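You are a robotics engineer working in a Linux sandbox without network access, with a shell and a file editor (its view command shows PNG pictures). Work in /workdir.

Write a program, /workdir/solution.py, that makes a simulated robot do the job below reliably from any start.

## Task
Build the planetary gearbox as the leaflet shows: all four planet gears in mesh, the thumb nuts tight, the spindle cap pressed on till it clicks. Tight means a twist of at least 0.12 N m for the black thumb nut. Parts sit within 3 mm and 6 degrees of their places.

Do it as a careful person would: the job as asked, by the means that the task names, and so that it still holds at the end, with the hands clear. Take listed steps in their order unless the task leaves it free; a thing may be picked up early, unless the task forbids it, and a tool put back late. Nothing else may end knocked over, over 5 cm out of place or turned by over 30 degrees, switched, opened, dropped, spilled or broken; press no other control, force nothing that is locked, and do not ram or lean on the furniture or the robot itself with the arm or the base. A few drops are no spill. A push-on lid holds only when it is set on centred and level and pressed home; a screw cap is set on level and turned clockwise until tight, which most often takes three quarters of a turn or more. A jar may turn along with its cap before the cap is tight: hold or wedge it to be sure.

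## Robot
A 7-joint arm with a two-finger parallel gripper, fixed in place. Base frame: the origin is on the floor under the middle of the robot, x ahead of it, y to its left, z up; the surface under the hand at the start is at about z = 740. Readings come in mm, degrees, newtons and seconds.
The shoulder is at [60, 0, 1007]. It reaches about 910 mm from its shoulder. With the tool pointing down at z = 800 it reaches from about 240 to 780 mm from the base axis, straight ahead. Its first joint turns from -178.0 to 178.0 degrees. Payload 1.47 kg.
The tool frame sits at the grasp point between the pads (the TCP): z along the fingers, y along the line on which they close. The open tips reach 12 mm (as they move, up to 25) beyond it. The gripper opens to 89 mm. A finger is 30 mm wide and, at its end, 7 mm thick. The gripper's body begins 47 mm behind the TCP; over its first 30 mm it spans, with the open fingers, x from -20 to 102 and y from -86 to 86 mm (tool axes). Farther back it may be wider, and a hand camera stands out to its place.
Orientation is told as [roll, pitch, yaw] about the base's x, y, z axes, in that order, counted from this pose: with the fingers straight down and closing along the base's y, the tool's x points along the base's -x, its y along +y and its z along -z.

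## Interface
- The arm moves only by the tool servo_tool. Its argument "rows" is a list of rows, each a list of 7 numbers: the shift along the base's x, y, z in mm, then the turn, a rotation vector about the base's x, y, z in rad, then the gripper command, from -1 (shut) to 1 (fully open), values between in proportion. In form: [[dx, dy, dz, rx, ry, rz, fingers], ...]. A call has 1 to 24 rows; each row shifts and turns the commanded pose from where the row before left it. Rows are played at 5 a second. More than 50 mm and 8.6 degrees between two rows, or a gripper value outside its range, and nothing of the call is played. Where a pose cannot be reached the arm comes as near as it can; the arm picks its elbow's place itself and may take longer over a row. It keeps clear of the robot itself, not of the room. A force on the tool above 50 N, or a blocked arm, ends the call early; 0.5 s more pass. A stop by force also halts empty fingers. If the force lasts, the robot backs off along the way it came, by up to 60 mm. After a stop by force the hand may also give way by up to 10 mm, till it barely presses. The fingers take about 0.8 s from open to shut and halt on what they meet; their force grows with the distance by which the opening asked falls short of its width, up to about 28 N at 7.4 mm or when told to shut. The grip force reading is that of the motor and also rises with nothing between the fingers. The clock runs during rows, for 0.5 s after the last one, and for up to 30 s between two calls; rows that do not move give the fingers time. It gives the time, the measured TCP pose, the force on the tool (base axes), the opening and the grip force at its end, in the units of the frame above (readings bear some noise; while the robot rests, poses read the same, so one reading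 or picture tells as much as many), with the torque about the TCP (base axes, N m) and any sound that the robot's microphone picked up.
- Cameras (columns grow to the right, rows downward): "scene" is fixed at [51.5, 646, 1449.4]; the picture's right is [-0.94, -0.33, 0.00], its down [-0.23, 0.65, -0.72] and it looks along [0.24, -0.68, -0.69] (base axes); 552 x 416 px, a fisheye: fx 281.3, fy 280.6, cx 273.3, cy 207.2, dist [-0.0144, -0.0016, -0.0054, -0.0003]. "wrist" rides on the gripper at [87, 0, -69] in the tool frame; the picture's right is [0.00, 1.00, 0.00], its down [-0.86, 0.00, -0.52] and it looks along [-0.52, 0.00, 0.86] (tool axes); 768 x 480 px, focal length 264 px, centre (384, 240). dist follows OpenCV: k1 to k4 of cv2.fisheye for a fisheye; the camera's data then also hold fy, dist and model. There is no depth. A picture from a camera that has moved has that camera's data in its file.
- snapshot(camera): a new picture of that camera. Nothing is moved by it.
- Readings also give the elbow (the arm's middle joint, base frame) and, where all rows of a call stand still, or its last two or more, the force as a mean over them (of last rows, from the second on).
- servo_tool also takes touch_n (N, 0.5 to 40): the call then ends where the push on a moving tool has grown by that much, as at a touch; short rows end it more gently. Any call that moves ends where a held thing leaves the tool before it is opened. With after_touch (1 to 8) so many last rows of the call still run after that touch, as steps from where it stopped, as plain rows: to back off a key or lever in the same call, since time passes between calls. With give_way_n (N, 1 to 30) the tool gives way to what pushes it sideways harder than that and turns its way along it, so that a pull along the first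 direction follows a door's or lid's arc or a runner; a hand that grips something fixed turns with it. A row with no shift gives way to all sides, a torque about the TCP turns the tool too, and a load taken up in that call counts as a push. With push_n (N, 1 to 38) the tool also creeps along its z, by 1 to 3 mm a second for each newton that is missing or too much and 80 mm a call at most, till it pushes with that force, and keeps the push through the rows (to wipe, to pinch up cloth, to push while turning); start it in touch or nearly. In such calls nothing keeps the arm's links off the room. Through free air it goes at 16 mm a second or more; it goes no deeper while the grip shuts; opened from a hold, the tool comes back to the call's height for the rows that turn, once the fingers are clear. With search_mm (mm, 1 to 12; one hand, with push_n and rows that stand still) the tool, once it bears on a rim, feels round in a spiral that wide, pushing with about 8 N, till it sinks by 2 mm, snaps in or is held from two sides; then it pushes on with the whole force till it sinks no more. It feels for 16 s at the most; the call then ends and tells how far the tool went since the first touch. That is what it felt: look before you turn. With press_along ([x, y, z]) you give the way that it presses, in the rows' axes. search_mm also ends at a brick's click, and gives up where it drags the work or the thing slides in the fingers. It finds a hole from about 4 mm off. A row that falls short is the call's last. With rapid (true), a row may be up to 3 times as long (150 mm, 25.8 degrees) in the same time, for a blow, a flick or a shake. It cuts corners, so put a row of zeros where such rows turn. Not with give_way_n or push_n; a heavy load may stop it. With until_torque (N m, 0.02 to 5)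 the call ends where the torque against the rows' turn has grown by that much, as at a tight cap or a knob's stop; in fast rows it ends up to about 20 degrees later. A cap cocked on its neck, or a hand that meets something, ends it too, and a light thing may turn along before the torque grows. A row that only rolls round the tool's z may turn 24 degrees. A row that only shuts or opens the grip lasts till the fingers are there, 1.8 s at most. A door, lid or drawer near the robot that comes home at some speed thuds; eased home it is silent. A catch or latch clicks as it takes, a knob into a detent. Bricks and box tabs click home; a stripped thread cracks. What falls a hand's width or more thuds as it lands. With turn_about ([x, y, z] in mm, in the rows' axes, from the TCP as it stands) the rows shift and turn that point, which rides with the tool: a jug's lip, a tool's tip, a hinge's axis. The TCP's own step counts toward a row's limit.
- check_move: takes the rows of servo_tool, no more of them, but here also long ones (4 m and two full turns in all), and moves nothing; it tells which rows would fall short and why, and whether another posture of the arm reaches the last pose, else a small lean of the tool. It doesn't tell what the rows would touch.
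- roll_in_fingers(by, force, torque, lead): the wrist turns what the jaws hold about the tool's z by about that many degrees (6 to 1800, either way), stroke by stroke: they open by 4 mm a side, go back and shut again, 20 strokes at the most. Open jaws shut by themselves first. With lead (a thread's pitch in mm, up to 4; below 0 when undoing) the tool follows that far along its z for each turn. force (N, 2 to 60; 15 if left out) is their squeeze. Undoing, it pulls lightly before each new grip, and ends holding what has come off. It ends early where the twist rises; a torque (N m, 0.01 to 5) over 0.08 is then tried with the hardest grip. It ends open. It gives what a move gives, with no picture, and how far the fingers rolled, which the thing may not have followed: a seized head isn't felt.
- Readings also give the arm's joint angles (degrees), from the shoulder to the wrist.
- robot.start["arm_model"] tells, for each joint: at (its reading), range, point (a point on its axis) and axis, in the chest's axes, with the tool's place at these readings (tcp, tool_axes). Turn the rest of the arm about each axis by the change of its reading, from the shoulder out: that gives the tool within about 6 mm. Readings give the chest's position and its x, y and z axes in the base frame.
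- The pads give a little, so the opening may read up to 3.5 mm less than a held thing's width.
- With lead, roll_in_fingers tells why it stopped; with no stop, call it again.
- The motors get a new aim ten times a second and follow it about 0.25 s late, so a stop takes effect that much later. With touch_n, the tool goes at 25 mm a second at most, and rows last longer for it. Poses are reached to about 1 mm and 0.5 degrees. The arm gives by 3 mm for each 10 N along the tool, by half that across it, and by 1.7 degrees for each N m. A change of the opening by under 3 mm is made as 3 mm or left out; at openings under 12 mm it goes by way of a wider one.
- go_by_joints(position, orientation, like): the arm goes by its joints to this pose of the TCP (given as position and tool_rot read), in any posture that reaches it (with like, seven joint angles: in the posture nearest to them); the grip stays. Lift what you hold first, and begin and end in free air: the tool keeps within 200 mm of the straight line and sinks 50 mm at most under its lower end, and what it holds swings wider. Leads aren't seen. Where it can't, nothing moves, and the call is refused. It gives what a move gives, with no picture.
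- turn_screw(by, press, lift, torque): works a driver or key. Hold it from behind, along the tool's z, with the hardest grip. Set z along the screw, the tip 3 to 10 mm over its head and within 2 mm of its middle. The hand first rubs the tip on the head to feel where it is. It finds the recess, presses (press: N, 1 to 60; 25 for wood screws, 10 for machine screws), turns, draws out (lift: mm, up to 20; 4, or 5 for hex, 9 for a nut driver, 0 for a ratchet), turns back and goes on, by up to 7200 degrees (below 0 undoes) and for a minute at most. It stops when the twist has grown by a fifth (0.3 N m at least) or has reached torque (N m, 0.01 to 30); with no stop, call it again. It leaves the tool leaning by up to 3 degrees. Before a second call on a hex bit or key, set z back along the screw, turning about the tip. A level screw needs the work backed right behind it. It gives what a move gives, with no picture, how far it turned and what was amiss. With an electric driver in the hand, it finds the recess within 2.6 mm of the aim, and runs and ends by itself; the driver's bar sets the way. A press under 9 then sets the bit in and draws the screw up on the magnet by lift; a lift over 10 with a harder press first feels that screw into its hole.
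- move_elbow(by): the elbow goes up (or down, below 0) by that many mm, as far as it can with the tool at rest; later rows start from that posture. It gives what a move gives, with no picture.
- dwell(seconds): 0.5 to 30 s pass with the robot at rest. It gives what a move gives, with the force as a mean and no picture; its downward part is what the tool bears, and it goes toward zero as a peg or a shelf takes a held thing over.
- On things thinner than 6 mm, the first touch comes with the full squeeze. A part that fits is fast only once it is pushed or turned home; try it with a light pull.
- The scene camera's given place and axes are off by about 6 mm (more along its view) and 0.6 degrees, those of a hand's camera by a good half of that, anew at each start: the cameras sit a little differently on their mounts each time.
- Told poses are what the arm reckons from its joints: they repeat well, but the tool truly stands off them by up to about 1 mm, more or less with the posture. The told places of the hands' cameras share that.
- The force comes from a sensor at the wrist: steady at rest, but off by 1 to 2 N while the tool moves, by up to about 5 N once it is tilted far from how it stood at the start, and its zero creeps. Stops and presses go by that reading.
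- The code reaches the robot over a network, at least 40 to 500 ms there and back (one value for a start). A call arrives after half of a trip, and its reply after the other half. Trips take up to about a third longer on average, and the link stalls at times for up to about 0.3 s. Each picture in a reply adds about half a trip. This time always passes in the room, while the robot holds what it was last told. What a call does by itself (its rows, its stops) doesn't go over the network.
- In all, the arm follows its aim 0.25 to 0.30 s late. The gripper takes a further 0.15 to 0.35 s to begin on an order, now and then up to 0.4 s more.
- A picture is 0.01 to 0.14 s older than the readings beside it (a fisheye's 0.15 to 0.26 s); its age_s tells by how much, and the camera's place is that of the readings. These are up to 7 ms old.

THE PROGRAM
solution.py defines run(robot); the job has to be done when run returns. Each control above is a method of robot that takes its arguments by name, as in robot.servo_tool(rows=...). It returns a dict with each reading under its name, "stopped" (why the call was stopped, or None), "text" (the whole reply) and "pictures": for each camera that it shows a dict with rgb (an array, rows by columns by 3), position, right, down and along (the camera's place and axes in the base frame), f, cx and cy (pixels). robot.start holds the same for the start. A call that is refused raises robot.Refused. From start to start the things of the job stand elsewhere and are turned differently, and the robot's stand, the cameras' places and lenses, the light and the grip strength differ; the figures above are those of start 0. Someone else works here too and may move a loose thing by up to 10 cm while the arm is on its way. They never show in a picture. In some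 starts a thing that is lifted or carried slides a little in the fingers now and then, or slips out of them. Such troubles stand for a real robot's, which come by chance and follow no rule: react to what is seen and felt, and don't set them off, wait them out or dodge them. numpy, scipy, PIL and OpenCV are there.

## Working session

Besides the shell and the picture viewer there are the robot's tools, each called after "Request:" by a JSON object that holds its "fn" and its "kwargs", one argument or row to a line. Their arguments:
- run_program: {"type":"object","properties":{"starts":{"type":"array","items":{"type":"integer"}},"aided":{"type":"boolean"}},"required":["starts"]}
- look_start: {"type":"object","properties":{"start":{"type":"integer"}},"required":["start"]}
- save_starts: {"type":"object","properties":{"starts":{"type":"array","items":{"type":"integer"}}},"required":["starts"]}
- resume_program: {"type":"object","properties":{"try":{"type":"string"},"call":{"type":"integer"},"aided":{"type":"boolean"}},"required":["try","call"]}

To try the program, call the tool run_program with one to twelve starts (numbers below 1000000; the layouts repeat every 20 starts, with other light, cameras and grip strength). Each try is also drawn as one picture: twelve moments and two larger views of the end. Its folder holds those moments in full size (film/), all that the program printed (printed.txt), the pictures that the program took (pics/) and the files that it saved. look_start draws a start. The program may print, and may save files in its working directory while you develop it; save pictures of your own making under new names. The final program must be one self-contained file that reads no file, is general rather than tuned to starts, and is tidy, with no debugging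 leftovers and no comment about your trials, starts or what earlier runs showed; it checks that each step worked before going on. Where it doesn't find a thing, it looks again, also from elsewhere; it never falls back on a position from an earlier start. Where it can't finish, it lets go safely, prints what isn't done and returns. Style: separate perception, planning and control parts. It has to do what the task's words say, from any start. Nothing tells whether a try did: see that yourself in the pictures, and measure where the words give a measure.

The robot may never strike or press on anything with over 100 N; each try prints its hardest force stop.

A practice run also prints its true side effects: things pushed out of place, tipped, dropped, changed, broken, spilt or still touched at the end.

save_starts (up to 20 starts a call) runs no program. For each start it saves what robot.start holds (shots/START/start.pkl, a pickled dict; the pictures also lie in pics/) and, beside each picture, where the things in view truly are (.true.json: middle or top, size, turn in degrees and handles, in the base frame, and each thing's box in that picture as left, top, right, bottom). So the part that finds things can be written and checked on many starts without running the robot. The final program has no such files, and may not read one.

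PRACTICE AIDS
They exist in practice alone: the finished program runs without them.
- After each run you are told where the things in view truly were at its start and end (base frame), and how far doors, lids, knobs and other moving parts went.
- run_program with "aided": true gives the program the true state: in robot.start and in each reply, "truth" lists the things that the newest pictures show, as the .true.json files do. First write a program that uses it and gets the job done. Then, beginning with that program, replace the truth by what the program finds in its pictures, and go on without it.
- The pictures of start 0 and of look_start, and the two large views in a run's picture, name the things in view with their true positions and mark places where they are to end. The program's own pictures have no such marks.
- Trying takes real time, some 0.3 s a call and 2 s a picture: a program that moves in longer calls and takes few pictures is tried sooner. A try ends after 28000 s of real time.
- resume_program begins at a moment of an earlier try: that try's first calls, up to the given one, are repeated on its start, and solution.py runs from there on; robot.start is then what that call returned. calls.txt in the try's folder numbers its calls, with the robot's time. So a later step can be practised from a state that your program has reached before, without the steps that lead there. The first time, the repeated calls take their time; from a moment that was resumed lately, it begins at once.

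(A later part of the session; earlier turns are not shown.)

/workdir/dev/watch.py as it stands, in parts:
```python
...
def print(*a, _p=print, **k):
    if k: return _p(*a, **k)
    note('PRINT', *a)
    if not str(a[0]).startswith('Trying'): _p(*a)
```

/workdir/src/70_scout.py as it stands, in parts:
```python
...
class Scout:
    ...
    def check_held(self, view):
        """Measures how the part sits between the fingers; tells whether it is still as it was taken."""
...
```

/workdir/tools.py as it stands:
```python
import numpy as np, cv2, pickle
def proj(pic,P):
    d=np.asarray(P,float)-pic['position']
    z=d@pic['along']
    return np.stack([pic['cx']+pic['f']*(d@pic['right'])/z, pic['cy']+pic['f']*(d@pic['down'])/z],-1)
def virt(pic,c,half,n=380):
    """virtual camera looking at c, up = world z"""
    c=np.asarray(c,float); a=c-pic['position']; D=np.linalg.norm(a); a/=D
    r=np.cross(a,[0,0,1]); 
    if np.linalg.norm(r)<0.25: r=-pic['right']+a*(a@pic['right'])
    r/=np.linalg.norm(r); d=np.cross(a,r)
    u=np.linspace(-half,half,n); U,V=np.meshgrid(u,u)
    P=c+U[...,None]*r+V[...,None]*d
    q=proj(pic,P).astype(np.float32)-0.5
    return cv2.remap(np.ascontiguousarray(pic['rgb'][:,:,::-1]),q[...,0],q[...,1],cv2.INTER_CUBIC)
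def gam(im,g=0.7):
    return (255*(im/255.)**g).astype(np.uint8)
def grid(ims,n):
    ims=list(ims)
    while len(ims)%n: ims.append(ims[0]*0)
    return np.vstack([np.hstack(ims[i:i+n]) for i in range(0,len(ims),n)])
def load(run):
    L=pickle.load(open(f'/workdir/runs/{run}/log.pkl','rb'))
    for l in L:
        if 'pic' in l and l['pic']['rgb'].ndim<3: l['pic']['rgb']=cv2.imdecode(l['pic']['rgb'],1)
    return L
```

```bash
cd /workdir && cat src/80_job.py
```

```text
# =============================================================================
# The job: building
# =============================================================================

STEPS = ["bearing", "carrier", "ring", "sun"] + ["planet"] * 4 + ["bracket"] + ["nut"] * 3 + ["crank", "cap"]

# Height of each seat over the table, and how far above its seat a part first meets what it goes onto.
SEAT_HEIGHT = {"bearing": 10, "carrier": 17, "ring": 10, "sun": 23, "planet": 23, "bracket": 48.8, "nut": 56.4,
               "crank": 57, "cap": 66}
ENTRY = {"bearing": 66, "carrier": 59, "ring": 52.4, "sun": 53, "planet": 18.2, "bracket": 16.2, "nut": 6,
         "crank": 8, "cap": 10}
TOOTH_HEIGHT = 14.0
PITCH, THREAD_LENGTH = 1.0, 5.5
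TIGHT = 0.12  # N m


def seats(bench, kind):
    """The poses in which the next part of this kind is in its place."""
    base = bench.base.pose
    spot, yaw, count = base([0, 0, SEAT_HEIGHT[kind]]), 0.0, len(bench.fitted(kind))

    def turned(part):
        return wrap(bench.fitted(part)[0].pose.yaw - base.yaw, PERIOD[part])

    if kind == "sun":
        yaw = wrap(4 * turned("carrier"), 30)
    elif kind == "planet":
        by_ring, by_sun = 15 - 2 * turned("carrier"), 15 + 2 * turned("carrier") - turned("sun")
        spot, yaw = bench.fitted("carrier")[0].pose(PINS[count] + 6 * UP), by_ring + wrap(by_sun - by_ring, 30) / 2
    elif kind == "nut":
        spot = base(STUDS[count] + SEAT_HEIGHT[kind] * UP)
    elif kind == "crank":
        yaw = turned("sun")
    return [Pose.level(spot, base.yaw + yaw + extra) for extra in range(0, 360, PERIOD[kind] or 15)]


def nudges(kind, left):
    """Small turns and shifts that may free a part which sticks this far over its seat."""
    turns = [np.r_[0, 0, 0, 0, 0, np.radians(angle)] for angle in (5, -5, 10, -10)]
    near, far = ([np.r_[radius * towards(angle), 0, 0, 0] for angle in (0, 180, 60, 240, 120, 300)] for radius in (0.8, 1.5))
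    if kind == "planet" and abs(left - TOOTH_HEIGHT) < 2.2:
        return turns + near
    if kind == "crank":
        return turns[:2] + near + far
    return far if left > ENTRY[kind] - 2 else near


def in_place(seen, part):
    askew = part.kind == "crank" and abs(wrap(seen.pose.yaw - part.pose.yaw)) > 4
    return np.linalg.norm(seen.middle - part.middle) < 2.7 and seen.pose.tilt < 6 and not askew


class Builder:
    """Puts the parts on the base one after another."""

    ATTEMPTS = 8
    SEATED = 2.0  # a part that stops less than this above its seat is home
    STROKE = 145.0  # the wrist turns a nut from this angle to its negative

    def __init__(self, robot):
        self.bench, self.linkage = Bench(), Linkage(robot.start)
        self.arm = Arm(robot, self.linkage, self.bench)
        self.planner = Planner(self.linkage, self.bench)
        self.scout = Scout(self.arm, self.planner, self.bench)
        self.steps = list(STEPS)
        self.missing = []  # (kind, where it was lost)
        self.faults = []

    def build(self):
        self.persist(self.scout.survey)
        self.persist(self.scout.find_base)
        self.persist(self.take_stock)
        while self.steps:
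            self.planner.failed = []
            self.persist(lambda: self.install(self.steps[0]))
            self.steps.pop(0)

    def persist(self, step):
        """Runs a step until it works."""
        for _ in range(self.ATTEMPTS):
            try:
                self.tidy_up()
                return step()
            except Setback as setback:
                reason = str(setback)
                print(f"Trying again: {reason}.")
        raise Defeat(reason)

    def take_stock(self):
        known = [thing.kind for thing in self.bench.loose]
        self.scout.take_stock([kind for index, kind in enumerate(STEPS) if STEPS[:index].count(kind) >= known.count(kind)])

    def tidy_up(self):
        """Empties the hand and finds again the parts that were lost."""
        held = self.arm.held
        if held and self.arm.opening < self.arm.held_width - 5:
            self.missing.append((held.kind, (self.arm.pose @ held.pose).p))
            self.arm.held = None
            self.arm.lift_clear()
        elif held:
            self.arm.lift_clear()
            self.set_down()
        while self.missing:
            self.bench.loose.append(self.scout.find(*self.missing[0]))
            self.missing.pop(0)

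    def install(self, kind):
        """Takes a part to its place, first setting it upright or handier where no grip serves both ends."""
        for _ in range(4):
            part, grip, direct = self.choose(kind)
            self.take(part, grip)
            seat = self.seat_for_held() if direct else None
            if seat is not None:
                return self.put_on(seat)
            self.set_down()
            self.tidy_up()
        raise Setback(f"the {kind} could not be brought into a grip that fits it")

    def choose(self, kind):
        """(part, grip, whether that grip also seats it) for the easiest part of a kind."""
        parts = sorted((thing for thing in self.bench.loose if thing.kind == kind),
                       key=lambda thing: (thing.pose.tilt > 3, np.linalg.norm(thing.middle - self.bench.base.middle)))
        for part in parts:
            grip = self.planner.direct_grip(part, seats(self.bench, kind), ENTRY[kind] + 20)
            if grip:
                return part, grip, True
        for part in parts:
            grip = self.planner.restaging_grip(part)
            if grip:
                return part, grip, False
        self.forget(parts[0])
        raise Setback(f"the hand cannot get at the {kind}")

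    def forget(self, part):
        self.bench.loose.remove(part)
        self.missing.append((part.kind, part.middle))

    def take(self, part, grip):
        """Picks a part up, after a look from just above it."""
        arm, tool = self.arm, part.pose @ grip.pose
        arm.travel(self.linkage.within_reach(tool.shifted(-60 * tool.axis)), grip.opening)
        spread = STANDING if part.pose.tilt < 1 else LYING
        seen = self.scout.refit(arm.look(), part, spread, self.scout.neighbours(part.middle, part))
        if seen.support < 0.4:
            self.planner.failed.append(tool)
            self.forget(part)
            raise Setback(f"the {part.kind} is no longer where it was")
        tool = seen.pose @ grip.pose
        arm.follow([tool.shifted(-25 * tool.axis)], 20)
        arm.feel(tool, 5)
        if arm.measured.gap_to(tool)[0] > 3.5 or not arm.close_on(grip.width):
            self.planner.failed.append(tool)
            arm.open_to(max(grip.opening, arm.opening + 7))
            arm.follow([self.linkage.within_reach(arm.pose.shifted(-50 * tool.axis))], 20)
            for thing in sorted(self.bench.loose, key=lambda thing: np.linalg.norm(thing.middle - part.middle))[:1]:
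                self.forget(thing)
            raise Setback(f"the fingers did not get round the {part.kind}")
        self.bench.loose.remove(part)
        arm.taken = arm.pose.inverse() @ seen.pose
        arm.taken.p[1] -= (arm.taken @ grip.pose).p[1]
        arm.held = seen.at(arm.taken)
        arm.lift_clear()
        self.scout.check_held(arm.look())

    def grip_on_held(self):
        return Grip(self.arm.held.pose.inverse(), self.arm.held_width, 0)

    def set_down(self):
        """Puts the held part on a free spot of a board."""
        arm, grip = self.arm, self.grip_on_held()
        part = arm.held.at(arm.pose @ arm.held.pose)
        pose = self.planner.resting(part, grip, self.planner.free_spots(part))[1]
        if pose is None:
            pose = self.planner.as_held(part, grip)
        tool = pose @ grip.pose
        arm.travel(tool.shifted(12 * UP))
        arm.feel(tool.shifted(-UP), 4, 3)
        arm.open_to(grip.opening)
        self.missing.append((part.kind, part.at(pose).middle))
        arm.follow([self.linkage.within_reach(arm.pose.shifted(-30 * tool.axis + 5 * UP))], 15)

    def seat_for_held(self):
        """The seat that suits the part as it really sits in the fingers, or None."""
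        kind = self.arm.held.kind
        if angle_between(self.arm.held.pose.axis, -UP) > 20:
            return None
        return self.planner.seating(self.grip_on_held(), seats(self.bench, kind), ENTRY[kind] + 20, {})[1]

    def tool_for(self, pose):
        return pose @ self.arm.held.pose.inverse()

    def aim(self, seat):
        """Holds the part over its seat, measures both anew and gives the seat as it now is."""
        arm = self.arm
        for _ in range(3):
            tool = self.tool_for(seat)
            arm.travel(self.linkage.within_reach(tool.shifted(self.bench.headroom(tool, arm.opening, arm.held) * UP)))
            view = arm.look()
            firm = self.scout.check_held(view)
            if not self.scout.check_built(view):
                self.scout.find_base_again()
            elif firm:
                return min(seats(self.bench, arm.held.kind), key=lambda pose: pose.gap_to(seat)[1])
            if self.seat_for_held() is None:
                break
            seat = min(seats(self.bench, arm.held.kind), key=lambda pose: pose.gap_to(seat)[1])
        raise Setback(f"the {arm.held.kind} could not be lined up with its place")

    def height_over(self, seat):
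        return (self.arm.measured @ self.arm.held.pose).p[2] - seat.p[2]

    def lower(self, pose, start, force, stride=3.0):
        """Lowers the held part from `start` over a pose until it touches; tells how far over the pose it stopped."""
        tool = self.tool_for(pose)
        self.arm.follow([tool.shifted(start * UP)], 10, rest=2)
        self.arm.feel(tool.shifted(-4 * UP), force, stride)
        return self.height_over(pose)

    def work_in(self, seat, left):
        """Frees a part that has stopped short of its seat by setting it down again a little turned or aside."""
        while left > self.SEATED:
            stuck = left
            for nudge in [np.zeros(6), *nudges(self.arm.held.kind, left)]:
                left = self.lower(seat.nudged(nudge), left + 1.5, 8 if nudge.any() else 13, 2.0)
                if left < max(stuck - 2, self.SEATED):
                    seat = seat.nudged(nudge)
                    break
            else:
                break
        return left

    def insert(self, seat):
        """Lowers the held part onto its seat, and gives that seat."""
        kind = self.arm.held.kind
        for attempt in range(3):
            seat = self.aim(seat)
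            left = self.lower(seat, ENTRY[kind] + 4, 6)
            if attempt or left < ENTRY[kind] - 2 or kind == "crank":
                left = self.work_in(seat, left)
            if left > self.SEATED and attempt >= (1 if kind == "crank" else 2):
                self.arm.spiral(10, 3)
                self.arm.feel(self.arm.pose.shifted(-(self.height_over(seat) + 3) * UP), 8, 3)
                left = self.height_over(seat)
            if left < self.SEATED:
                return seat
            self.arm.lift_clear()
        raise Setback(f"the {kind} did not go down onto its seat")

    def put_on(self, seat):
        """Fits the held part.  A nut is checked by its twist and the cap by its click, all others by a look."""
        kind = self.arm.held.kind
        if kind in ("nut", "cap"):
            self.let_go(Thing(kind, self.fasten_nut(seat) if kind == "nut" else self.press_cap(seat)))
        else:
            seat = self.insert(seat)
            self.let_go(Thing(kind, self.set_crank(seat) if kind == "crank" else seat))
            self.confirm()

    def set_crank(self, seat):
        """Turns the seated crank to where the leaflet shows it."""
        arm, shown = self.arm, Pose.level(seat.p, self.bench.base.pose.yaw)
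        for _ in range(3):
            crank = self.scout.refit(arm.look(), arm.held.at(arm.measured @ arm.held.pose), SEATED, self.bench.built)
            angle = wrap(shown.yaw - crank.pose.yaw)
            if abs(angle) < 1.5:
                break
            arm.follow([arm.pose.turned(turn(UP, angle * share), seat.p) for share in np.linspace(0.2, 1, 5)], touch_n=8)
        return shown

    def press_cap(self, seat):
        """Sets the cap on the spindle and presses it with the shut fingertips until it clicks."""
        arm = self.arm
        arm.clicked = False
        for _ in range(3):
            seat = self.aim(seat)
            if self.lower(seat, ENTRY["cap"] + 4, 6) < ENTRY["cap"] - 1.5:
                break
            arm.lift_clear()
        else:
            raise Setback("the cap did not go onto the spindle")
        top = seat([0, 0, arm.held.shape.height])
        tool = self.linkage.posed(top + tip_depth(0) * UP, arm.side)
        arm.open_to(arm.opening + 7)
        arm.follow([tool.shifted(16 * UP)], 10)
        arm.open_to(0)
        for force in (15, 25, 35):
            arm.feel(tool.shifted(-(3 + 0.3 * force) * UP), force, 2.0)
            arm.follow([tool.shifted(12 * UP)], 10)
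            if arm.clicked:
                return seat
        self.missing.append(("cap", top))
        raise Setback("the cap did not click")

    def let_go(self, part):
        arm = self.arm
        arm.open_to(arm.held_width + 7)
        self.bench.built.append(part)
        arm.rise(max(self.bench.headroom(arm.pose, arm.opening), TABLE_Z + 125 - arm.pose.p[2]))

    def confirm(self):
        """Checks that the part fitted last has stayed in its place."""
        view = self.arm.look()
        self.scout.check_built(view)
        part = self.bench.built.pop()
        seen = self.scout.refit(view, part, SEATED, self.bench.built)
        if seen.support < 0.4 or not in_place(seen, part):
            seen = self.scout.inspect(part.kind, part.middle)
        if seen and not in_place(seen, part):
            self.bench.loose.append(seen)
            raise Setback(f"the {part.kind} does not sit in its place")
        self.bench.built.append(part)

    def fasten_nut(self, seat):
        """Sets the held nut on its stud and starts it, then runs it down and tightens it."""
        arm = self.arm
        seat = self.aim(min(seats(self.bench, "nut"),
                            key=lambda pose: abs(self.linkage.attitude(self.tool_for(pose))[1] - self.STROKE + 8)))
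        if abs(self.lower(seat, ENTRY["nut"] + 4, 5, 2.0) - ENTRY["nut"]) > 3.5:
            raise Setback("the nut did not land on its stud")
        start, side = arm.pose.shifted(-1.2 * UP), arm.side
        arm.follow([start.turned(turn(UP, -angle), seat.p).shifted(-angle / 360 * PITCH * UP)
                    for angle in np.arange(0, side + self.STROKE, 8)], until_torque=0.1)
        twist = self.run_down(seat, arm.held_width, THREAD_LENGTH - (side - arm.side) / 360 * PITCH)
        if twist < TIGHT / 2:
            self.give_up_nut(seat, "the nut did not take the thread")
        if twist < TIGHT:
            self.faults.append(f"a thumb nut took a twist of only {twist:.2f} N m")
        return seat

    def run_down(self, seat, width, left):
        """Turns a nut that stands `left` over its seat, stroke by stroke; gives the greatest twist that it bore."""
        arm, sweep, twist = self.arm, 2 * self.STROKE, 0.0
        for _ in range(12):
            self.regrip(seat.shifted(max(left, 0) * UP), width)
            free = arm.roll(sweep, 23.5 if left > 1.3 else 12.1, sweep / 360 * PITCH, until_torque=TIGHT / 2)
            left -= (self.STROKE - arm.side) / 360 * PITCH
            if not free and left < 2:
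                twist = max(twist, self.tighten(seat, width))
            if twist > 1.25 * TIGHT:
                break
        return twist

    def regrip(self, pose, width):
        """Lets go of the nut at this pose, turns the wrist back and grips it again."""
        arm = self.arm
        arm.open_to(width + 9)
        arm.roll(arm.side - self.STROKE, 23.5)
        arm.follow([self.linkage.posed(pose([0, 0, 8 + tip_depth(width)]), self.STROKE)])
        if not arm.close_on(width):
            self.give_up_nut(pose, "the nut came off its stud")

    def tighten(self, seat, width):
        """Turns the seated nut on in small steps, till the fingers slide on it; gives the greatest twist."""
        arm, twists = self.arm, []
        self.regrip(seat, width)
        for _ in range(16):
            arm.roll(5, 2.5)
            twists.append(arm.twist)
        arm.open_to(width + 9)
        return max(twists) - arm.twist

    def give_up_nut(self, pose, reason):
        self.arm.open_to(2 * SHAPES["nut"].radius + 9)
        self.arm.rise(40)
        self.missing.append(("nut", pose.p))
        raise Setback(reason)

    def withdraw(self):
        """Sets down what the hand still holds and takes the arm away."""
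        try:
            if self.arm.held and self.arm.opening > self.arm.held_width - 5:
                self.arm.lift_clear()
                self.set_down()
            self.arm.held = None
            self.arm.regain_posture()
        except Setback as setback:
            print(f"The arm could not withdraw: {setback}.")


def run(robot):
    builder = Builder(robot)
    try:
        builder.build()
        print(f"All parts are fitted, but {'; '.join(builder.faults)}." if builder.faults else "The gearbox is built.")
    except Defeat as defeat:
        print(f"Stopped: {defeat}. Not fitted: {', '.join(builder.steps)}.")
    builder.withdraw()
```

```bash
cd /workdir; cat dev/lib.py; cat tmp/t31.py; cat tmp/t28.py; cat dev/trace.py dev/watch.py dev/sum.py
```

```text
import sys,glob,time,json; sys.path.insert(0,'/workdir')
from tools import *
for _f in sorted(glob.glob('/workdir/src/*.py')): exec(compile(open(_f).read(),_f,'exec'))
np.set_printoptions(precision=2,suppress=True,linewidth=170)
KIND={'gearbox base':'base','thrust bearing':'bearing','planet carrier':'carrier','ring gear':'ring','sun gear':'sun','planet gear':'planet','top bracket':'bracket','black thumb nut':'nut','gearbox crank':'crank','spindle cap':'cap'}
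def true_thing(t):
    k=KIND[t['name']]; s=SHAPES[k]; R=turn(UP,t['yaw']); c=(s.low+s.high)/2
    return Thing(k,Pose(np.array(t['centre'])-R@c,R))
def views_of(L):
    m=Mount()
    for l in L:
        if 'pic' in l: m.learn(Pose(*l['pose']),camera_pose(l['pic']))
    return [View(l['pic'],m,l.get('width',89)) for l in L if 'pic' in l]
def overlay(view,things,n=380,others=(),zoom=1.25,focus=None):
    U=[]
    for t in things:
        P=t.pose(list(t.shape.edges(t.pose.inverse()(view.camera.p)))[0]); k=view.shows(P)
        for o in [*things,*others]: k&=~o.hides(P,view.camera.p)
        U.append(view.pixels(P[k]))
    uv=np.vstack([view.pixels(t.pose(t.shape.corners)) for t in (focus or things)]); lo=uv.min(0); hi=uv.max(0); c=(lo+hi)/2; h=(hi-lo).max()/2*zoom; sc=n/2/h
    A=np.array([[sc,0,n/2-sc*c[0]],[0,sc,n/2-sc*c[1]]])
    im=gam(cv2.warpAffine(view.rgb[:,:,::-1],A,(n,n),flags=cv2.INTER_CUBIC))
    for u in np.vstack(U)@A[:,:2].T+A[:,2]: cv2.circle(im,tuple((u*16).astype(int)),10,(255,255,0),-1,cv2.LINE_AA,4)
    return im
def label(im,s): cv2.putText(im,s,(3,14),0,0.45,(0,0,0),3); cv2.putText(im,s,(3,14),0,0.45,(255,255,255),1); return im
S9=[0,1,2,6,7,8,10,13,15,16,17,19]
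def data(s,run='009'):
    """log, calibrated views, truth dicts"""
    L=load(f'{run}_start{s}'); V=views_of(L); th={}
    for l in L:
        for t in l['truth']: th[(t['name'],tuple(t['centre']))]=t
    T=list(th.values()); b=true_thing([t for t in T if t['name']=='gearbox base'][0])
    W=V[3:6]+sorted(V[6:],key=lambda v:np.linalg.norm(v.tool.p-b.middle))[:3]
    r=fit(V[3:6],b,STANDING,calibrate=True); r=fit(W,r,STANDING,calibrate=True,prior=b.pose); r=fit(W,r,STANDING,calibrate=True,rounds=NEAR_FIT,prior=b.pose)
    if 'V' in sys.argv[0]: print(s,round(r.support,2),b.pose.step_to(r.pose)[:3],V[0].mount.error.p,np.degrees(turn_vector(V[0].mount.error.R)),[int(np.linalg.norm((v.tool.p-b.middle)[:2])) for v in W])
    return L,V,T
def poly(t): return Pose.level(t['centre'],t['yaw'])(np.c_[rectangle(*t['size'][:2]),np.zeros(4)])[:,:2]
import re
def run_data(run):
    """log entries, calibrated views, tint, log text"""
    L=load(run); V=views_of(L); txt=open(f'/workdir/runs/{run}/log.txt').read()
    e=[np.array(eval(x)) for x in re.findall(r'array\((\[[^\]]*\])\)',[l for l in txt.splitlines() if '== find_base' in l][0])]
    V[0].mount.error=Pose(e[0],Rotation.from_rotvec(np.radians(e[1])).as_matrix())
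    return L,V,table_tint(V[:4]),txt
def upto(L,V,n,k=2): return [v for l,v in zip(L,V) if l['n']<=n][-k:]
def crop(v,c,half=60,n=380):
    cut=swing(v.camera.axis,c-v.camera.p)@v.camera.R; u=np.linspace(-half,half,n)
    px=v.pixels(np.array(c)+np.stack(np.meshgrid(u,u),-1)@cut[:,:2].T).astype(np.float32)
    return gam(cv2.remap(np.ascontiguousarray(v.rgb[:,:,::-1]),px,None,cv2.INTER_CUBIC))
exec(open('/workdir/dev/lib.py').read())
ims=[]; cases=[]
for s in (103,104,106,107,109,111,118):
    run=f'023_start{s}'; L,V,tint,txt=run_data(run); last=None
    for m in re.finditer(r'#(\d+)\] == inspect \(nut, \[([^\]]*)\]\) -> <nut p\[([^\]]*)\] yaw(\S+) tilt(\S+) s(\S+)>',txt):
        n,spot,p,tilt,sup=int(m[1]),np.array(m[2].split(),float),np.array(m[3].split(),float),float(m[5]),float(m[6])
        if n<95: continue
        l=[l for l in L if l['n']<=n][-1]; T=[t for t in l['truth'] if 'nut' in t['name']]; t=min(T,key=lambda t:np.linalg.norm(np.array(t['centre'][:2])-p[:2]))
        key=(round(p[2]/2),round(tilt/10),round(t['centre'][2]),t.get('tilt'))
        if key==last: continue
        last=key; W=upto(L,V,n); bs=[poly(t) for l in L for t in l['truth'] if 'board' in t['name']]
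        cases.append((s,n,spot,t,[(v.rgb,v.focal,v.centre,v.told.p,v.told.R,v.opening) for v in W],(V[0].mount.told.p,V[0].mount.told.R,V[0].mount.bias,V[0].mount.error.p,V[0].mount.error.R),tint,(p,tilt,sup),bs[:40]))
        print(s,n,p,tilt,sup,{k:v for k,v in t.items() if k in('centre','tilt','size')})
        if len(ims)<48: ims+= [label(crop(v,np.array(t['centre']),22,160),f'{s} z{p[2]:.0f} t{tilt:.0f}' if i==0 else f"{t['centre'][2]} {t.get('tilt')}") for i,v in enumerate(W)]
pickle.dump(cases,open('tmp/nuts.pk','wb'))
cv2.imwrite('tmp/a.png',grid(ims,8))
exec(open('/workdir/dev/lib.py').read())
from multiprocessing import Pool
def one(run):
    L,V,tint,txt=run_data(run); out=[]
    for m in re.finditer(r'#(\d+)\] == inspect \((\w+),.*<\w+ p\[([^\]]*)\] yaw(\S+) tilt(\S+) s(\S+)>',txt):
        n,k,p,yaw,tilt,s=int(m[1]),m[2],np.array(m[3].split(),float),float(m[4]),float(m[5]),float(m[6])
        if SHAPES[k].radius>20 or tilt>3: continue
        W=upto(L,V,n); t=fit(W,Thing(k,Pose.level(p,yaw)),STANDING,(),NEAR_FIT)
        o=t.at(t.pose @ Pose(t.shape.height * UP, turn([1, 0, 0], 180)))
        o=best_turned(W, fit(W, o, ANYHOW, (), WIDE_FIT[1:4]), ANYHOW, ())
        out.append((k,round(t.support,2),round(o.support-t.support,2),run[-2:],n))
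    return out
runs=[d[5:] for r in sys.argv[1:] for d in sorted(glob.glob(f'runs/{r}_*'))]
with Pool(2) as p: R=sum(p.map(one,runs),[])
for k in ('bearing','sun','planet','nut','cap'):
    r=sorted([x for x in R if x[0]==k],key=lambda x:-x[2]); print(k,len(r),'median',np.median([x[2] for x in r]),[tuple(map(str,x[1:])) for x in r[:(11 if k=='cap' else 4)]])
# ---- dev instrumentation ----
import pickle as _pk, time as _tm, traceback as _tb
np.set_printoptions(precision=2, suppress=True, linewidth=200)
_LOG = open('log.txt', 'w'); _PICS = []; _STATE = {'n': 0, 't': 0.0}
def note(*a):
    print(f"[{_STATE['t']:.0f}s #{_STATE['n']}]", *[round(float(x), 2) if isinstance(x, (float, np.floating)) else x for x in a], file=_LOG, flush=True)
def _ps(p): return f"p{np.round(p.p,2)} yaw{p.yaw:.1f} tilt{p.tilt:.1f}"
Thing.__repr__ = lambda s: f"<{s.kind} {_ps(s.pose)} s{s.support:.2f}>"
class _Traced:
    def __init__(s, robot):
        s._r = robot; s.start = robot.start; s.Refused = robot.Refused; s.truth = robot.start.get('truth')
    def __getattr__(s, name):
        def call(**kw):
            r = getattr(s._r, name)(**kw); _STATE['n'] += 1
            if 'time' in r: _STATE['t'] = r['time']
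            if r.get('truth'): s.truth = r['truth']
            opts = {k: (np.round(v, 2).tolist() if isinstance(v, (list, float)) else v) for k, v in kw.items() if k != 'rows'}
            if 'rows' in kw: opts['n'] = len(kw['rows']); opts['d'] = np.round(np.sum(kw['rows'], 0)[:3], 1).tolist()
            if name == 'snapshot':
                pic = dict(r['pictures'][kw['camera']]); pic['rgb'] = cv2.imencode('.png', pic['rgb'])[1]
                _PICS.append(dict(pic=pic, pose=_STATE.get('pose'), width=_STATE.get('w'), truth=r.get('truth'), n=_STATE['n']))
                note('  snap', len(_PICS) - 1)
            elif 'position' in r:
                _STATE['pose'] = (np.array(r['position']), Rotation.from_euler('xyz', r['tool_rot'], degrees=True).as_matrix() @ np.diag([-1., 1, -1])); _STATE['w'] = r['grip_width']
                extra = [l for l in r['text'].splitlines() if l.split(':')[0].strip() not in r and 'joints allow' not in l and not l.startswith('truth')]
                note('  ', name, opts, '->', r['position'], r['tool_rot'], 'F', r.get('mean force') or r['ft_force'], 'T', r['torque'], 'w', r['grip_width'], r['grip_force'], 'q', np.round(r['joint angles']).astype(int).tolist(),
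                     {k: v for k, v in r.items() if k not in ('stopped', 'text', 'time', 'position', 'tool_rot', 'ft_force', 'mean force', 'torque', 'grip_width', 'grip_force', 'joint angles', 'elbow', 'pictures', 'truth', 'chest position', 'chest axes') and 'joints allow' not in k} or '', str(r['stopped'] or '')[:110], ' | '.join(extra)[:400])
            else: note('  ', name, r['text'][:300])
            return r
        return call
_run = run
def run(robot):
    try: _run(_Traced(robot))
    except Exception:
        note(_tb.format_exc()); print('CRASH', _tb.format_exc()[-200:])
    finally: _pk.dump(_PICS, open('log.pkl', 'wb'))
# ---- dev: log the key methods ----
KIND={'gearbox base':'base','thrust bearing':'bearing','planet carrier':'carrier','ring gear':'ring','sun gear':'sun','planet gear':'planet','top bracket':'bracket','black thumb nut':'nut','gearbox crank':'crank','spindle cap':'cap'}
def _fmt(x):
    if isinstance(x, Pose): return _ps(x)
    if isinstance(x, Grip): return f"<grip w{x.width:.0f} c{x.cost:.1f} lean{angle_between(x.pose.axis,-UP):.0f} p{np.round(x.pose.p,1)}>"
    if isinstance(x, View): return 'view'
    if isinstance(x, (tuple, list)): return '(' + ', '.join(_fmt(y) for y in x) + ')'
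    if isinstance(x, (float, np.floating)): return f"{x:.2f}"
    return str(x)
def _watch(cls, name, args=True, before=False, after=None):
    f = getattr(cls, name)
    def g(s, *a, **k):
        if before: note('>>', name, _fmt(a) if args else '')
        t0 = _tm.process_time(); r = f(s, *a, **k)
        try:
          if not before or r is not None or after: note('==', name, _fmt(a) if args and not before else '', '' if r is None and after else '-> ' + _fmt(r), after(s) if after else '', f'cpu{_tm.process_time()-t0:.1f}')
        except Exception as e: note('== log failed', name, repr(e))
        return r
    setattr(cls, name, g)
def _truth(s, kinds=None):
    T = s.arm.robot.truth or []
    return 'TRUTH ' + '; '.join(f"{KIND[t['name']]} {t['centre']} y{t['yaw']:.0f} t{t.get('tilt',0)}" for t in T if t['name'] in KIND and (kinds is None or KIND[t['name']] in kinds) and (not s.bench.built or np.linalg.norm(np.array(t['centre'][:2]) - s.bench.base.pose.p[:2]) < 80))
def _held(s):
    h = s.arm.held; return f"p{np.round(h.pose.p,1)} axis{np.round(np.degrees(h.pose.axis[:2]),1)} yaw{heading(h.pose.R[:,0]):.1f} s{h.support:.2f}"
_watch(Scout, 'inspect'); _watch(Scout, 'find', before=True)
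_watch(Scout, 'draw_overview', after=lambda s: (np.round([b.mean(0) for b in s.bench.boards]).tolist(), None if s.bench.leaflet is None else len(s.bench.leaflet)))
_watch(Scout, 'find_base', after=lambda s: (s.bench.base, s.arm.mount.error.p, np.degrees(turn_vector(s.arm.mount.error.R))))
_watch(Scout, 'check_held', False, after=_held)
_watch(Scout, 'check_built', False, after=lambda s: [(t.kind, np.round(t.pose.p[:2], 1).tolist(), round(float(wrap(t.pose.yaw - (s.bench.base.pose.yaw if t.kind != 'base' else 0), PERIOD[t.kind])), 1), round(float(t.support), 2)) for t in s.bench.built if t.kind in ('base', 'carrier', 'sun')])
_refit = Scout.refit
def _r(s, view, thing, spread, *a):
    r = _refit(s, view, thing, spread, *a)
    if spread in (STANDING, LYING, SEATED): st = thing.pose.step_to(r.pose); note('== seen', thing.kind, np.round(st[:3], 1), np.round(np.degrees(st[3:]), 1), f's{r.support:.2f}')
    return r
Scout.refit = _r
_watch(Builder, 'choose'); _watch(Builder, 'lower', False); _watch(Builder, 'set_down', before=True); _watch(Builder, 'tighten', False); _watch(Builder, 'run_down', False)
_watch(Builder, 'put_on', False, after=lambda s: _truth(s, ('base', s.bench.built[-1].kind)) if s.arm.robot.truth else '')
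_watch(Planner, 'resting', False) if 0 else None
_init = Setback.__init__
def _sb(s, *a): _init(s, *a); note('!! SETBACK', *a)
Setback.__init__ = _sb
def print(*a, _p=print, **k):
    if k: return _p(*a, **k)
    note('PRINT', *a)
    if not str(a[0]).startswith('Trying'): _p(*a)
import re,sys,glob
for d in sorted(glob.glob(f'/workdir/runs/{sys.argv[1]}_*')):
    out=[]
    for line in open(d+'/log.txt'):
        m=re.match(r'\[(\d+)s #(\d+)\] (==|!!|>>) (\w+) (.*)',line)
        if not m: continue
        t,n,_,k,r=m.groups()
        if k=='choose': out.append('|'+r[1:4]+('' if 'True)' in r else '*'))
        if k=='lower': out.append(str(round(float(r.split()[1]))))
        if k=='SETBACK' and 'let go' not in r: out.append('!'+'_'.join(w[:4] for w in r.split()[2:5])+'#'+n)
        if k=='set_down' : out.append('down')
        if k=='DROP': out.append('DROP('+' '.join(r.split()[1:])+')#'+n)
        if k=='OVERTURNED': out.append('OVER:'+r.split()[0][1:]+re.search(r'tilt(\d+)',r)[1])
        if k=='find' and _=='==' and out and re.match(r'DROP|down|!',out[-1]):
            q=re.search(r'p\[([^\]]*)\] yaw\S+ tilt(\d+)\S* s(\S+)>',r); out.append(f'<z{float(q[1].split()[2]):.0f}t{q[2]}>')
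    s=' '.join(out).replace(' |','|')
    s=re.sub(r'\|(\w{3}) -?[012](?=\|)',r'|\1',s)
    print(d.split('start')[1],t+'s',s[:int(sys.argv[2]) if len(sys.argv)>2 else 900])
```

```bash
cd /workdir && python dev/sum.py 017 150 | head -80; ls runs | tail -30
```

```text
80 915s |bea|car|rin|sun|pla|pla|pla|pla|bra 7 7 7 -1|nut 5|nut 5|nut 5|cra 8 5 -1|cap 1
81 1013s |bea|car|rin|sun|pla|pla|pla|pla* down <z749t0>|pla|bra|nut 6|nut 6|nut 6|cra|cap 2
82 841s |bea|car|rin|sun|pla|pla|pla|pla 12 0|bra 6 6 7 -1|nut 5|nut 5|nut 5|cra 7 -1|cap 1
83 858s |bea|car|rin|sun|pla|pla|pla|pla|bra|nut 5|nut 4|nut* down <z749t0>|nut 5|cra 7 -2|cap 2
84 234s 
86 1273s |bea !slip_out_of#92 <z740t0>|bea|car|rin|sun !slip_out_of#147 <z750t0>|sun|pla 13 12 13 -3|pla|pla|pla|bra|nut 5|nut 6|nut 6|cra|cap !slip_out_of#471
89 407s |bea|car|rin|sun|pla|pla|pla|pla !slip_out_of#197
91 331s |bea|car|rin|sun|pla|pla|pla !slip_out_of#175
92 1161s |bea 12 0|car|rin 50 0|sun|pla|pla|pla|pla !slip_out_of#190 <z740t0>|pla|bra 6 -1|nut 6|nut 5|nut 6|cra 6 4 4 4 4 4 5 5 4 4 4 4 4 4 4 4 -3|cap 2
94 1014s |bea|car|rin|sun|pla|pla|pla|pla|bra down <z749t0>|bra !slip_out_of#218 <z749t0>|bra|nut !slip_out_of#247 <z749t0>|nut 5|nut 5|nut 6|cra 8 7 8 7 7 8 7
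95 981s |bea|car|rin|sun* down <z749t0>|sun|pla|pla|pla 15 -1|pla|bra 7 6 -1|nut 6|nut 6|nut* down <z750t0>|nut !did_not_get#395 <z749t0>|nut 5|cra 8 0|cap 1
97 933s |bea|car 57 0|rin|sun|pla|pla|pla|pla|bra|nut 5|nut 6|nut 6|cra 7 -1|cap 1
015_start58
015_start59
016_start57
016_start60
016_start63
016_start64
017_start80
017_start81
017_start82
017_start83
017_start84
017_start86
017_start89
017_start91
017_start92
017_start94
017_start95
017_start97
023_start101
023_start103
023_start104
023_start106
023_start107
023_start109
023_start110
023_start111
023_start113
023_start116
023_start118
023_start119
```

```bash
cd /workdir && cp -r src tmp/src_023 && cat > tmp/t32.py <<'E'
import re,glob,collections,numpy as np
S=collections.defaultdict(list); N=[]; H=collections.defaultdict(list)
for d in sorted(glob.glob('runs/01[57]_*')+glob.glob('runs/023_*')):
    L=open(d+'/log.txt').read().splitlines(); kind=None; last=None
    for i,l in enumerate(L):
        m=re.search(r'== choose \((\w+)\)',l)
        if m: kind=m[1]
        m=re.search(r'== seen (\w+) (.*) s(\S+)',l)
        if m: last=(float(m[3]),i)
        if '== put_on' in l and kind not in('nut','cap') and last and i-last[1]<25: S[kind].append((last[0],d[5:8]+'_'+d.split('start')[1]))
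        m=re.search(r'== lower +-> (\S+)',l)
        if m and kind=='nut': N.append((float(m[1]),d[5:8]+'_'+d.split('start')[1]))
        m=re.search(r'== check_held.* s(\S+) ',l)
        if m: H[kind].append(float(m[1]))
for k,v in S.items(): print(k,len(v),'median',np.median([x[0] for x in v]),sorted(v)[:5])
print(sorted(N)[:22],sorted(N)[-4:],len(N))
for k,v in H.items(): print(k,len(v),np.percentile(v,[0,5,25,50]).round(2))
E
python tmp/t32.py; cat tmp/r6.sh; cat tmp/t29.py; cat tmp/t8.py | head -40
```

```text
bearing 23 median 0.81 [(0.75, '017_86'), (0.75, '017_89'), (0.76, '017_80'), (0.77, '017_91'), (0.78, '023_109')]
carrier 22 median 0.735 [(0.66, '017_80'), (0.66, '017_91'), (0.68, '023_103'), (0.69, '017_81'), (0.69, '017_86')]
ring 19 median 0.79 [(0.75, '017_86'), (0.77, '017_80'), (0.77, '017_81'), (0.78, '017_91'), (0.78, '017_92')]
sun 19 median 0.73 [(0.6, '017_86'), (0.63, '017_80'), (0.63, '023_111'), (0.64, '017_91'), (0.65, '017_89')]
planet 71 median 0.73 [(0.61, '017_80'), (0.61, '017_81'), (0.61, '017_86'), (0.62, '017_86'), (0.63, '017_86')]
bracket 17 median 0.79 [(0.72, '017_86'), (0.74, '023_111'), (0.75, '017_80'), (0.75, '023_107'), (0.76, '017_81')]
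crank 14 median 0.655 [(0.37, '023_104'), (0.57, '017_86'), (0.57, '023_111'), (0.62, '017_81'), (0.63, '017_80')]
[(-5.41, '023_109'), (-5.12, '023_111'), (-5.07, '023_109'), (-4.91, '023_109'), (-4.8, '023_109'), (-4.8, '023_111'), (-4.73, '023_109'), (-4.7, '023_109'), (-4.61, '023_109'), (-4.52, '023_109'), (-4.51, '023_109'), (-4.5, '023_109'), (-4.46, '023_111'), (-4.39, '023_109'), (-4.37, '023_106'), (-4.37, '023_109'), (-4.37, '023_109'), (-4.34, '023_111'), (-4.28, '023_109'), (-4.28, '023_111'), (-4.26, '023_111'), (-4.19, '023_104')] [(11.19, '023_110'), (11.28, '023_110'), (11.4, '023_110'), (11.43, '023_110')] 120
bearing 78 [0.55 0.63 0.69 0.75]
carrier 74 [0.16 0.58 0.65 0.68]
ring 70 [0.69 0.72 0.74 0.76]
sun 67 [0.51 0.56 0.62 0.66]
planet 261 [0.42 0.49 0.57 0.61]
bracket 62 [0.26 0.6  0.7  0.74]
nut 270 [0.43 0.51 0.55 0.6 ]
crank 79 [0.53 0.59 0.63 0.66]
cap 79 [0.43 0.45 0.47 0.57]
None 24 [0.45 0.46 0.57 0.67]
cd /workdir; (timeout 550 python tmp/t6.py tmp/a.pk 0 1 2 6 7 8 > tmp/o1.txt 2>&1 &  timeout 550 python tmp/t6.py tmp/b.pk 10 13 15 16 17 19 > tmp/o2.txt 2>&1; wait); cat tmp/o1.txt tmp/o2.txt
python -c "
from tools import *
ims=pickle.load(open('tmp/a.pk','rb'))+pickle.load(open('tmp/b.pk','rb'))
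if ims: cv2.imwrite('tmp/a.png',grid(ims[:24],4))"
exec(open('/workdir/dev/lib.py').read())
B=pickle.load(open('tmp/benches.pk','rb')); rng=np.random.default_rng(int(sys.argv[1]))
for kind,tilt in [('cap',90),('cap',180),('nut',90),('nut',48),('nut',180),('planet',90),('planet',128),('planet',180),('sun',103),('sun',180),('bearing',90)]:
  out=[]
  for rep in range(3):
    s=int(rng.choice(list(B))); P,T=B[s]; K=Linkage(pickle.load(open(f'shots/{s}/start.pkl','rb'))); b=Bench(); pl=Planner(K,b)
    b.built=[true_thing(t) for t in T if t['name']=='gearbox base']; b.loose=[Thing(k,Pose(p,R)) for k,p,R in P if k in ('crank','bracket','nut')]; b.boards=[poly(t) for t in T if 'board' in t['name']]
    lf=[poly(t) for t in T if 'leaf' in t['name']]; b.leaflet=lf[0] if lf else None
    while True:
        spot=b.base.middle+np.r_[rng.uniform(-200,200,2),0]
        if outside(b.area,spot)<10 and all(np.linalg.norm((t.middle-spot)[:2])>t.shape.radius+25 for t in b.things) and all(abs(outside(x,spot))>22 for x in b.boards): break
    part=Thing(kind,Pose(spot,turn(towards(rng.uniform(0,360)),tilt))); part=part.at(part.pose.shifted((b.ground(spot[None])[0]-part.foot)*UP)); r=''
    for i in range(4):
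        if part.pose.tilt<5: break
        b.loose.append(part); t0=time.time(); g=pl.restaging_grip(part)
        if not g: r+=f' NOGRIP s{s} d{K.distance(part.middle):.0f} z{part.foot:.0f} ax{wrap(heading(part.pose.axis)-K.bearing(part.middle)):.0f} near{min(np.linalg.norm(t.skin-part.middle,axis=1).min() for t in b.things if t is not part):.0f} rim{min(abs(outside(x,part.middle)) for x in b.boards):.0f}'; break
        b.loose.remove(part); c,pose=pl.resting(part,g,pl.free_spots(part)); l2,s2=K.attitude(pose@g.pose)
        r+=f' >t{pose.tilt:.0f}/d{part.at(pose).foot-BOARD_Z:.0f}/l{np.degrees(np.linalg.norm(l2)):.0f}({time.time()-t0:.0f}s)'
        if c<25: break
        if abs(pose.tilt-100)<1: pose=pose.turned(turn(np.cross(pose.axis,UP),10))
        part=part.at(pose); part=part.at(pose.shifted((BOARD_Z-part.foot)*UP))
    out.append(r)
  print(kind,tilt,' |'.join(out),flush=True)
exec(open('/workdir/dev/lib.py').read())
B=pickle.load(open('tmp/benches.pk','rb'))
for sh in SHAPES.values(): sh.skin
for s in map(int,sys.argv[1:]):
    P,T=B[s]; K=Linkage(pickle.load(open(f'shots/{s}/start.pkl','rb'))); b=Bench(); pl=Planner(K,b)
    b.built=[true_thing(t) for t in T if t['name']=='gearbox base']; b.loose=[Thing(k,Pose(p,R)) for k,p,R in P]; b.boards=[poly(t) for t in T if 'board' in t['name']]
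    lf=[poly(t) for t in T if 'leaf' in t['name']]; b.leaflet=lf[0] if lf else None; out=[]
    for kind in STEPS:
        for rep in range(3):
            t0=time.time(); part=min([t for t in b.loose if t.kind==kind],key=lambda t:t.pose.tilt)
            g=pl.direct_grip(part,seats(b,kind),ENTRY[kind]+20); t1=time.time()-t0
            if g:
                c,seat=pl.seating(g,seats(b,kind),ENTRY[kind]+20,{}); tool=part.pose@g.pose; ln,sd=K.attitude(tool); cl=b.clearance(tool,g.opening,part); b.loose.remove(part)
                cs=b.clearance(seat@g.pose,g.width+7); b.built.append(Thing(kind,seat))
                if part.pose.tilt>3 or t1>1.5 or g.cost>1 or min(cl,cs)<1.2: out.append(f"{kind}(t{part.pose.tilt:.0f} gc{g.cost:.1f} ln{np.degrees(np.linalg.norm(ln)):.0f} sd{sd:.0f} cl{cl:.1f}/{cs:.1f} {t1:.1f}s)")
                break
            t0=time.time(); g=pl.restaging_grip(part)
            if not g: out.append(f'!!{kind} t{part.pose.tilt:.0f} NO GRIP'); b.loose.remove(part); b.built.append(Thing(kind,seats(b,kind)[0])); break
            c,pose=pl.resting(part,g,pl.free_spots(part)); tool=part.pose@g.pose; ln,sd=K.attitude(tool); l2,s2=K.attitude(pose@g.pose)
            out.append(f"RESTAGE {kind}(t{part.pose.tilt:.0f} ln{np.degrees(np.linalg.norm(ln)):.0f} sd{sd:.0f} cl{b.clearance(tool,g.opening,part):.1f} -> tip{pose.tilt:.0f} drop{part.at(pose).foot-BOARD_Z:.1f} ln{np.degrees(l2).round()} sd{s2:.0f} q{K.posture(pose@g.pose).round()} {t1:.1f}+{time.time()-t0:.1f}s)")
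            b.loose.remove(part); b.loose.append(flattened(part.at(pose),BOARD_Z) if c<25 else part.at(pose))
    print(s,' '.join(out),flush=True)
```

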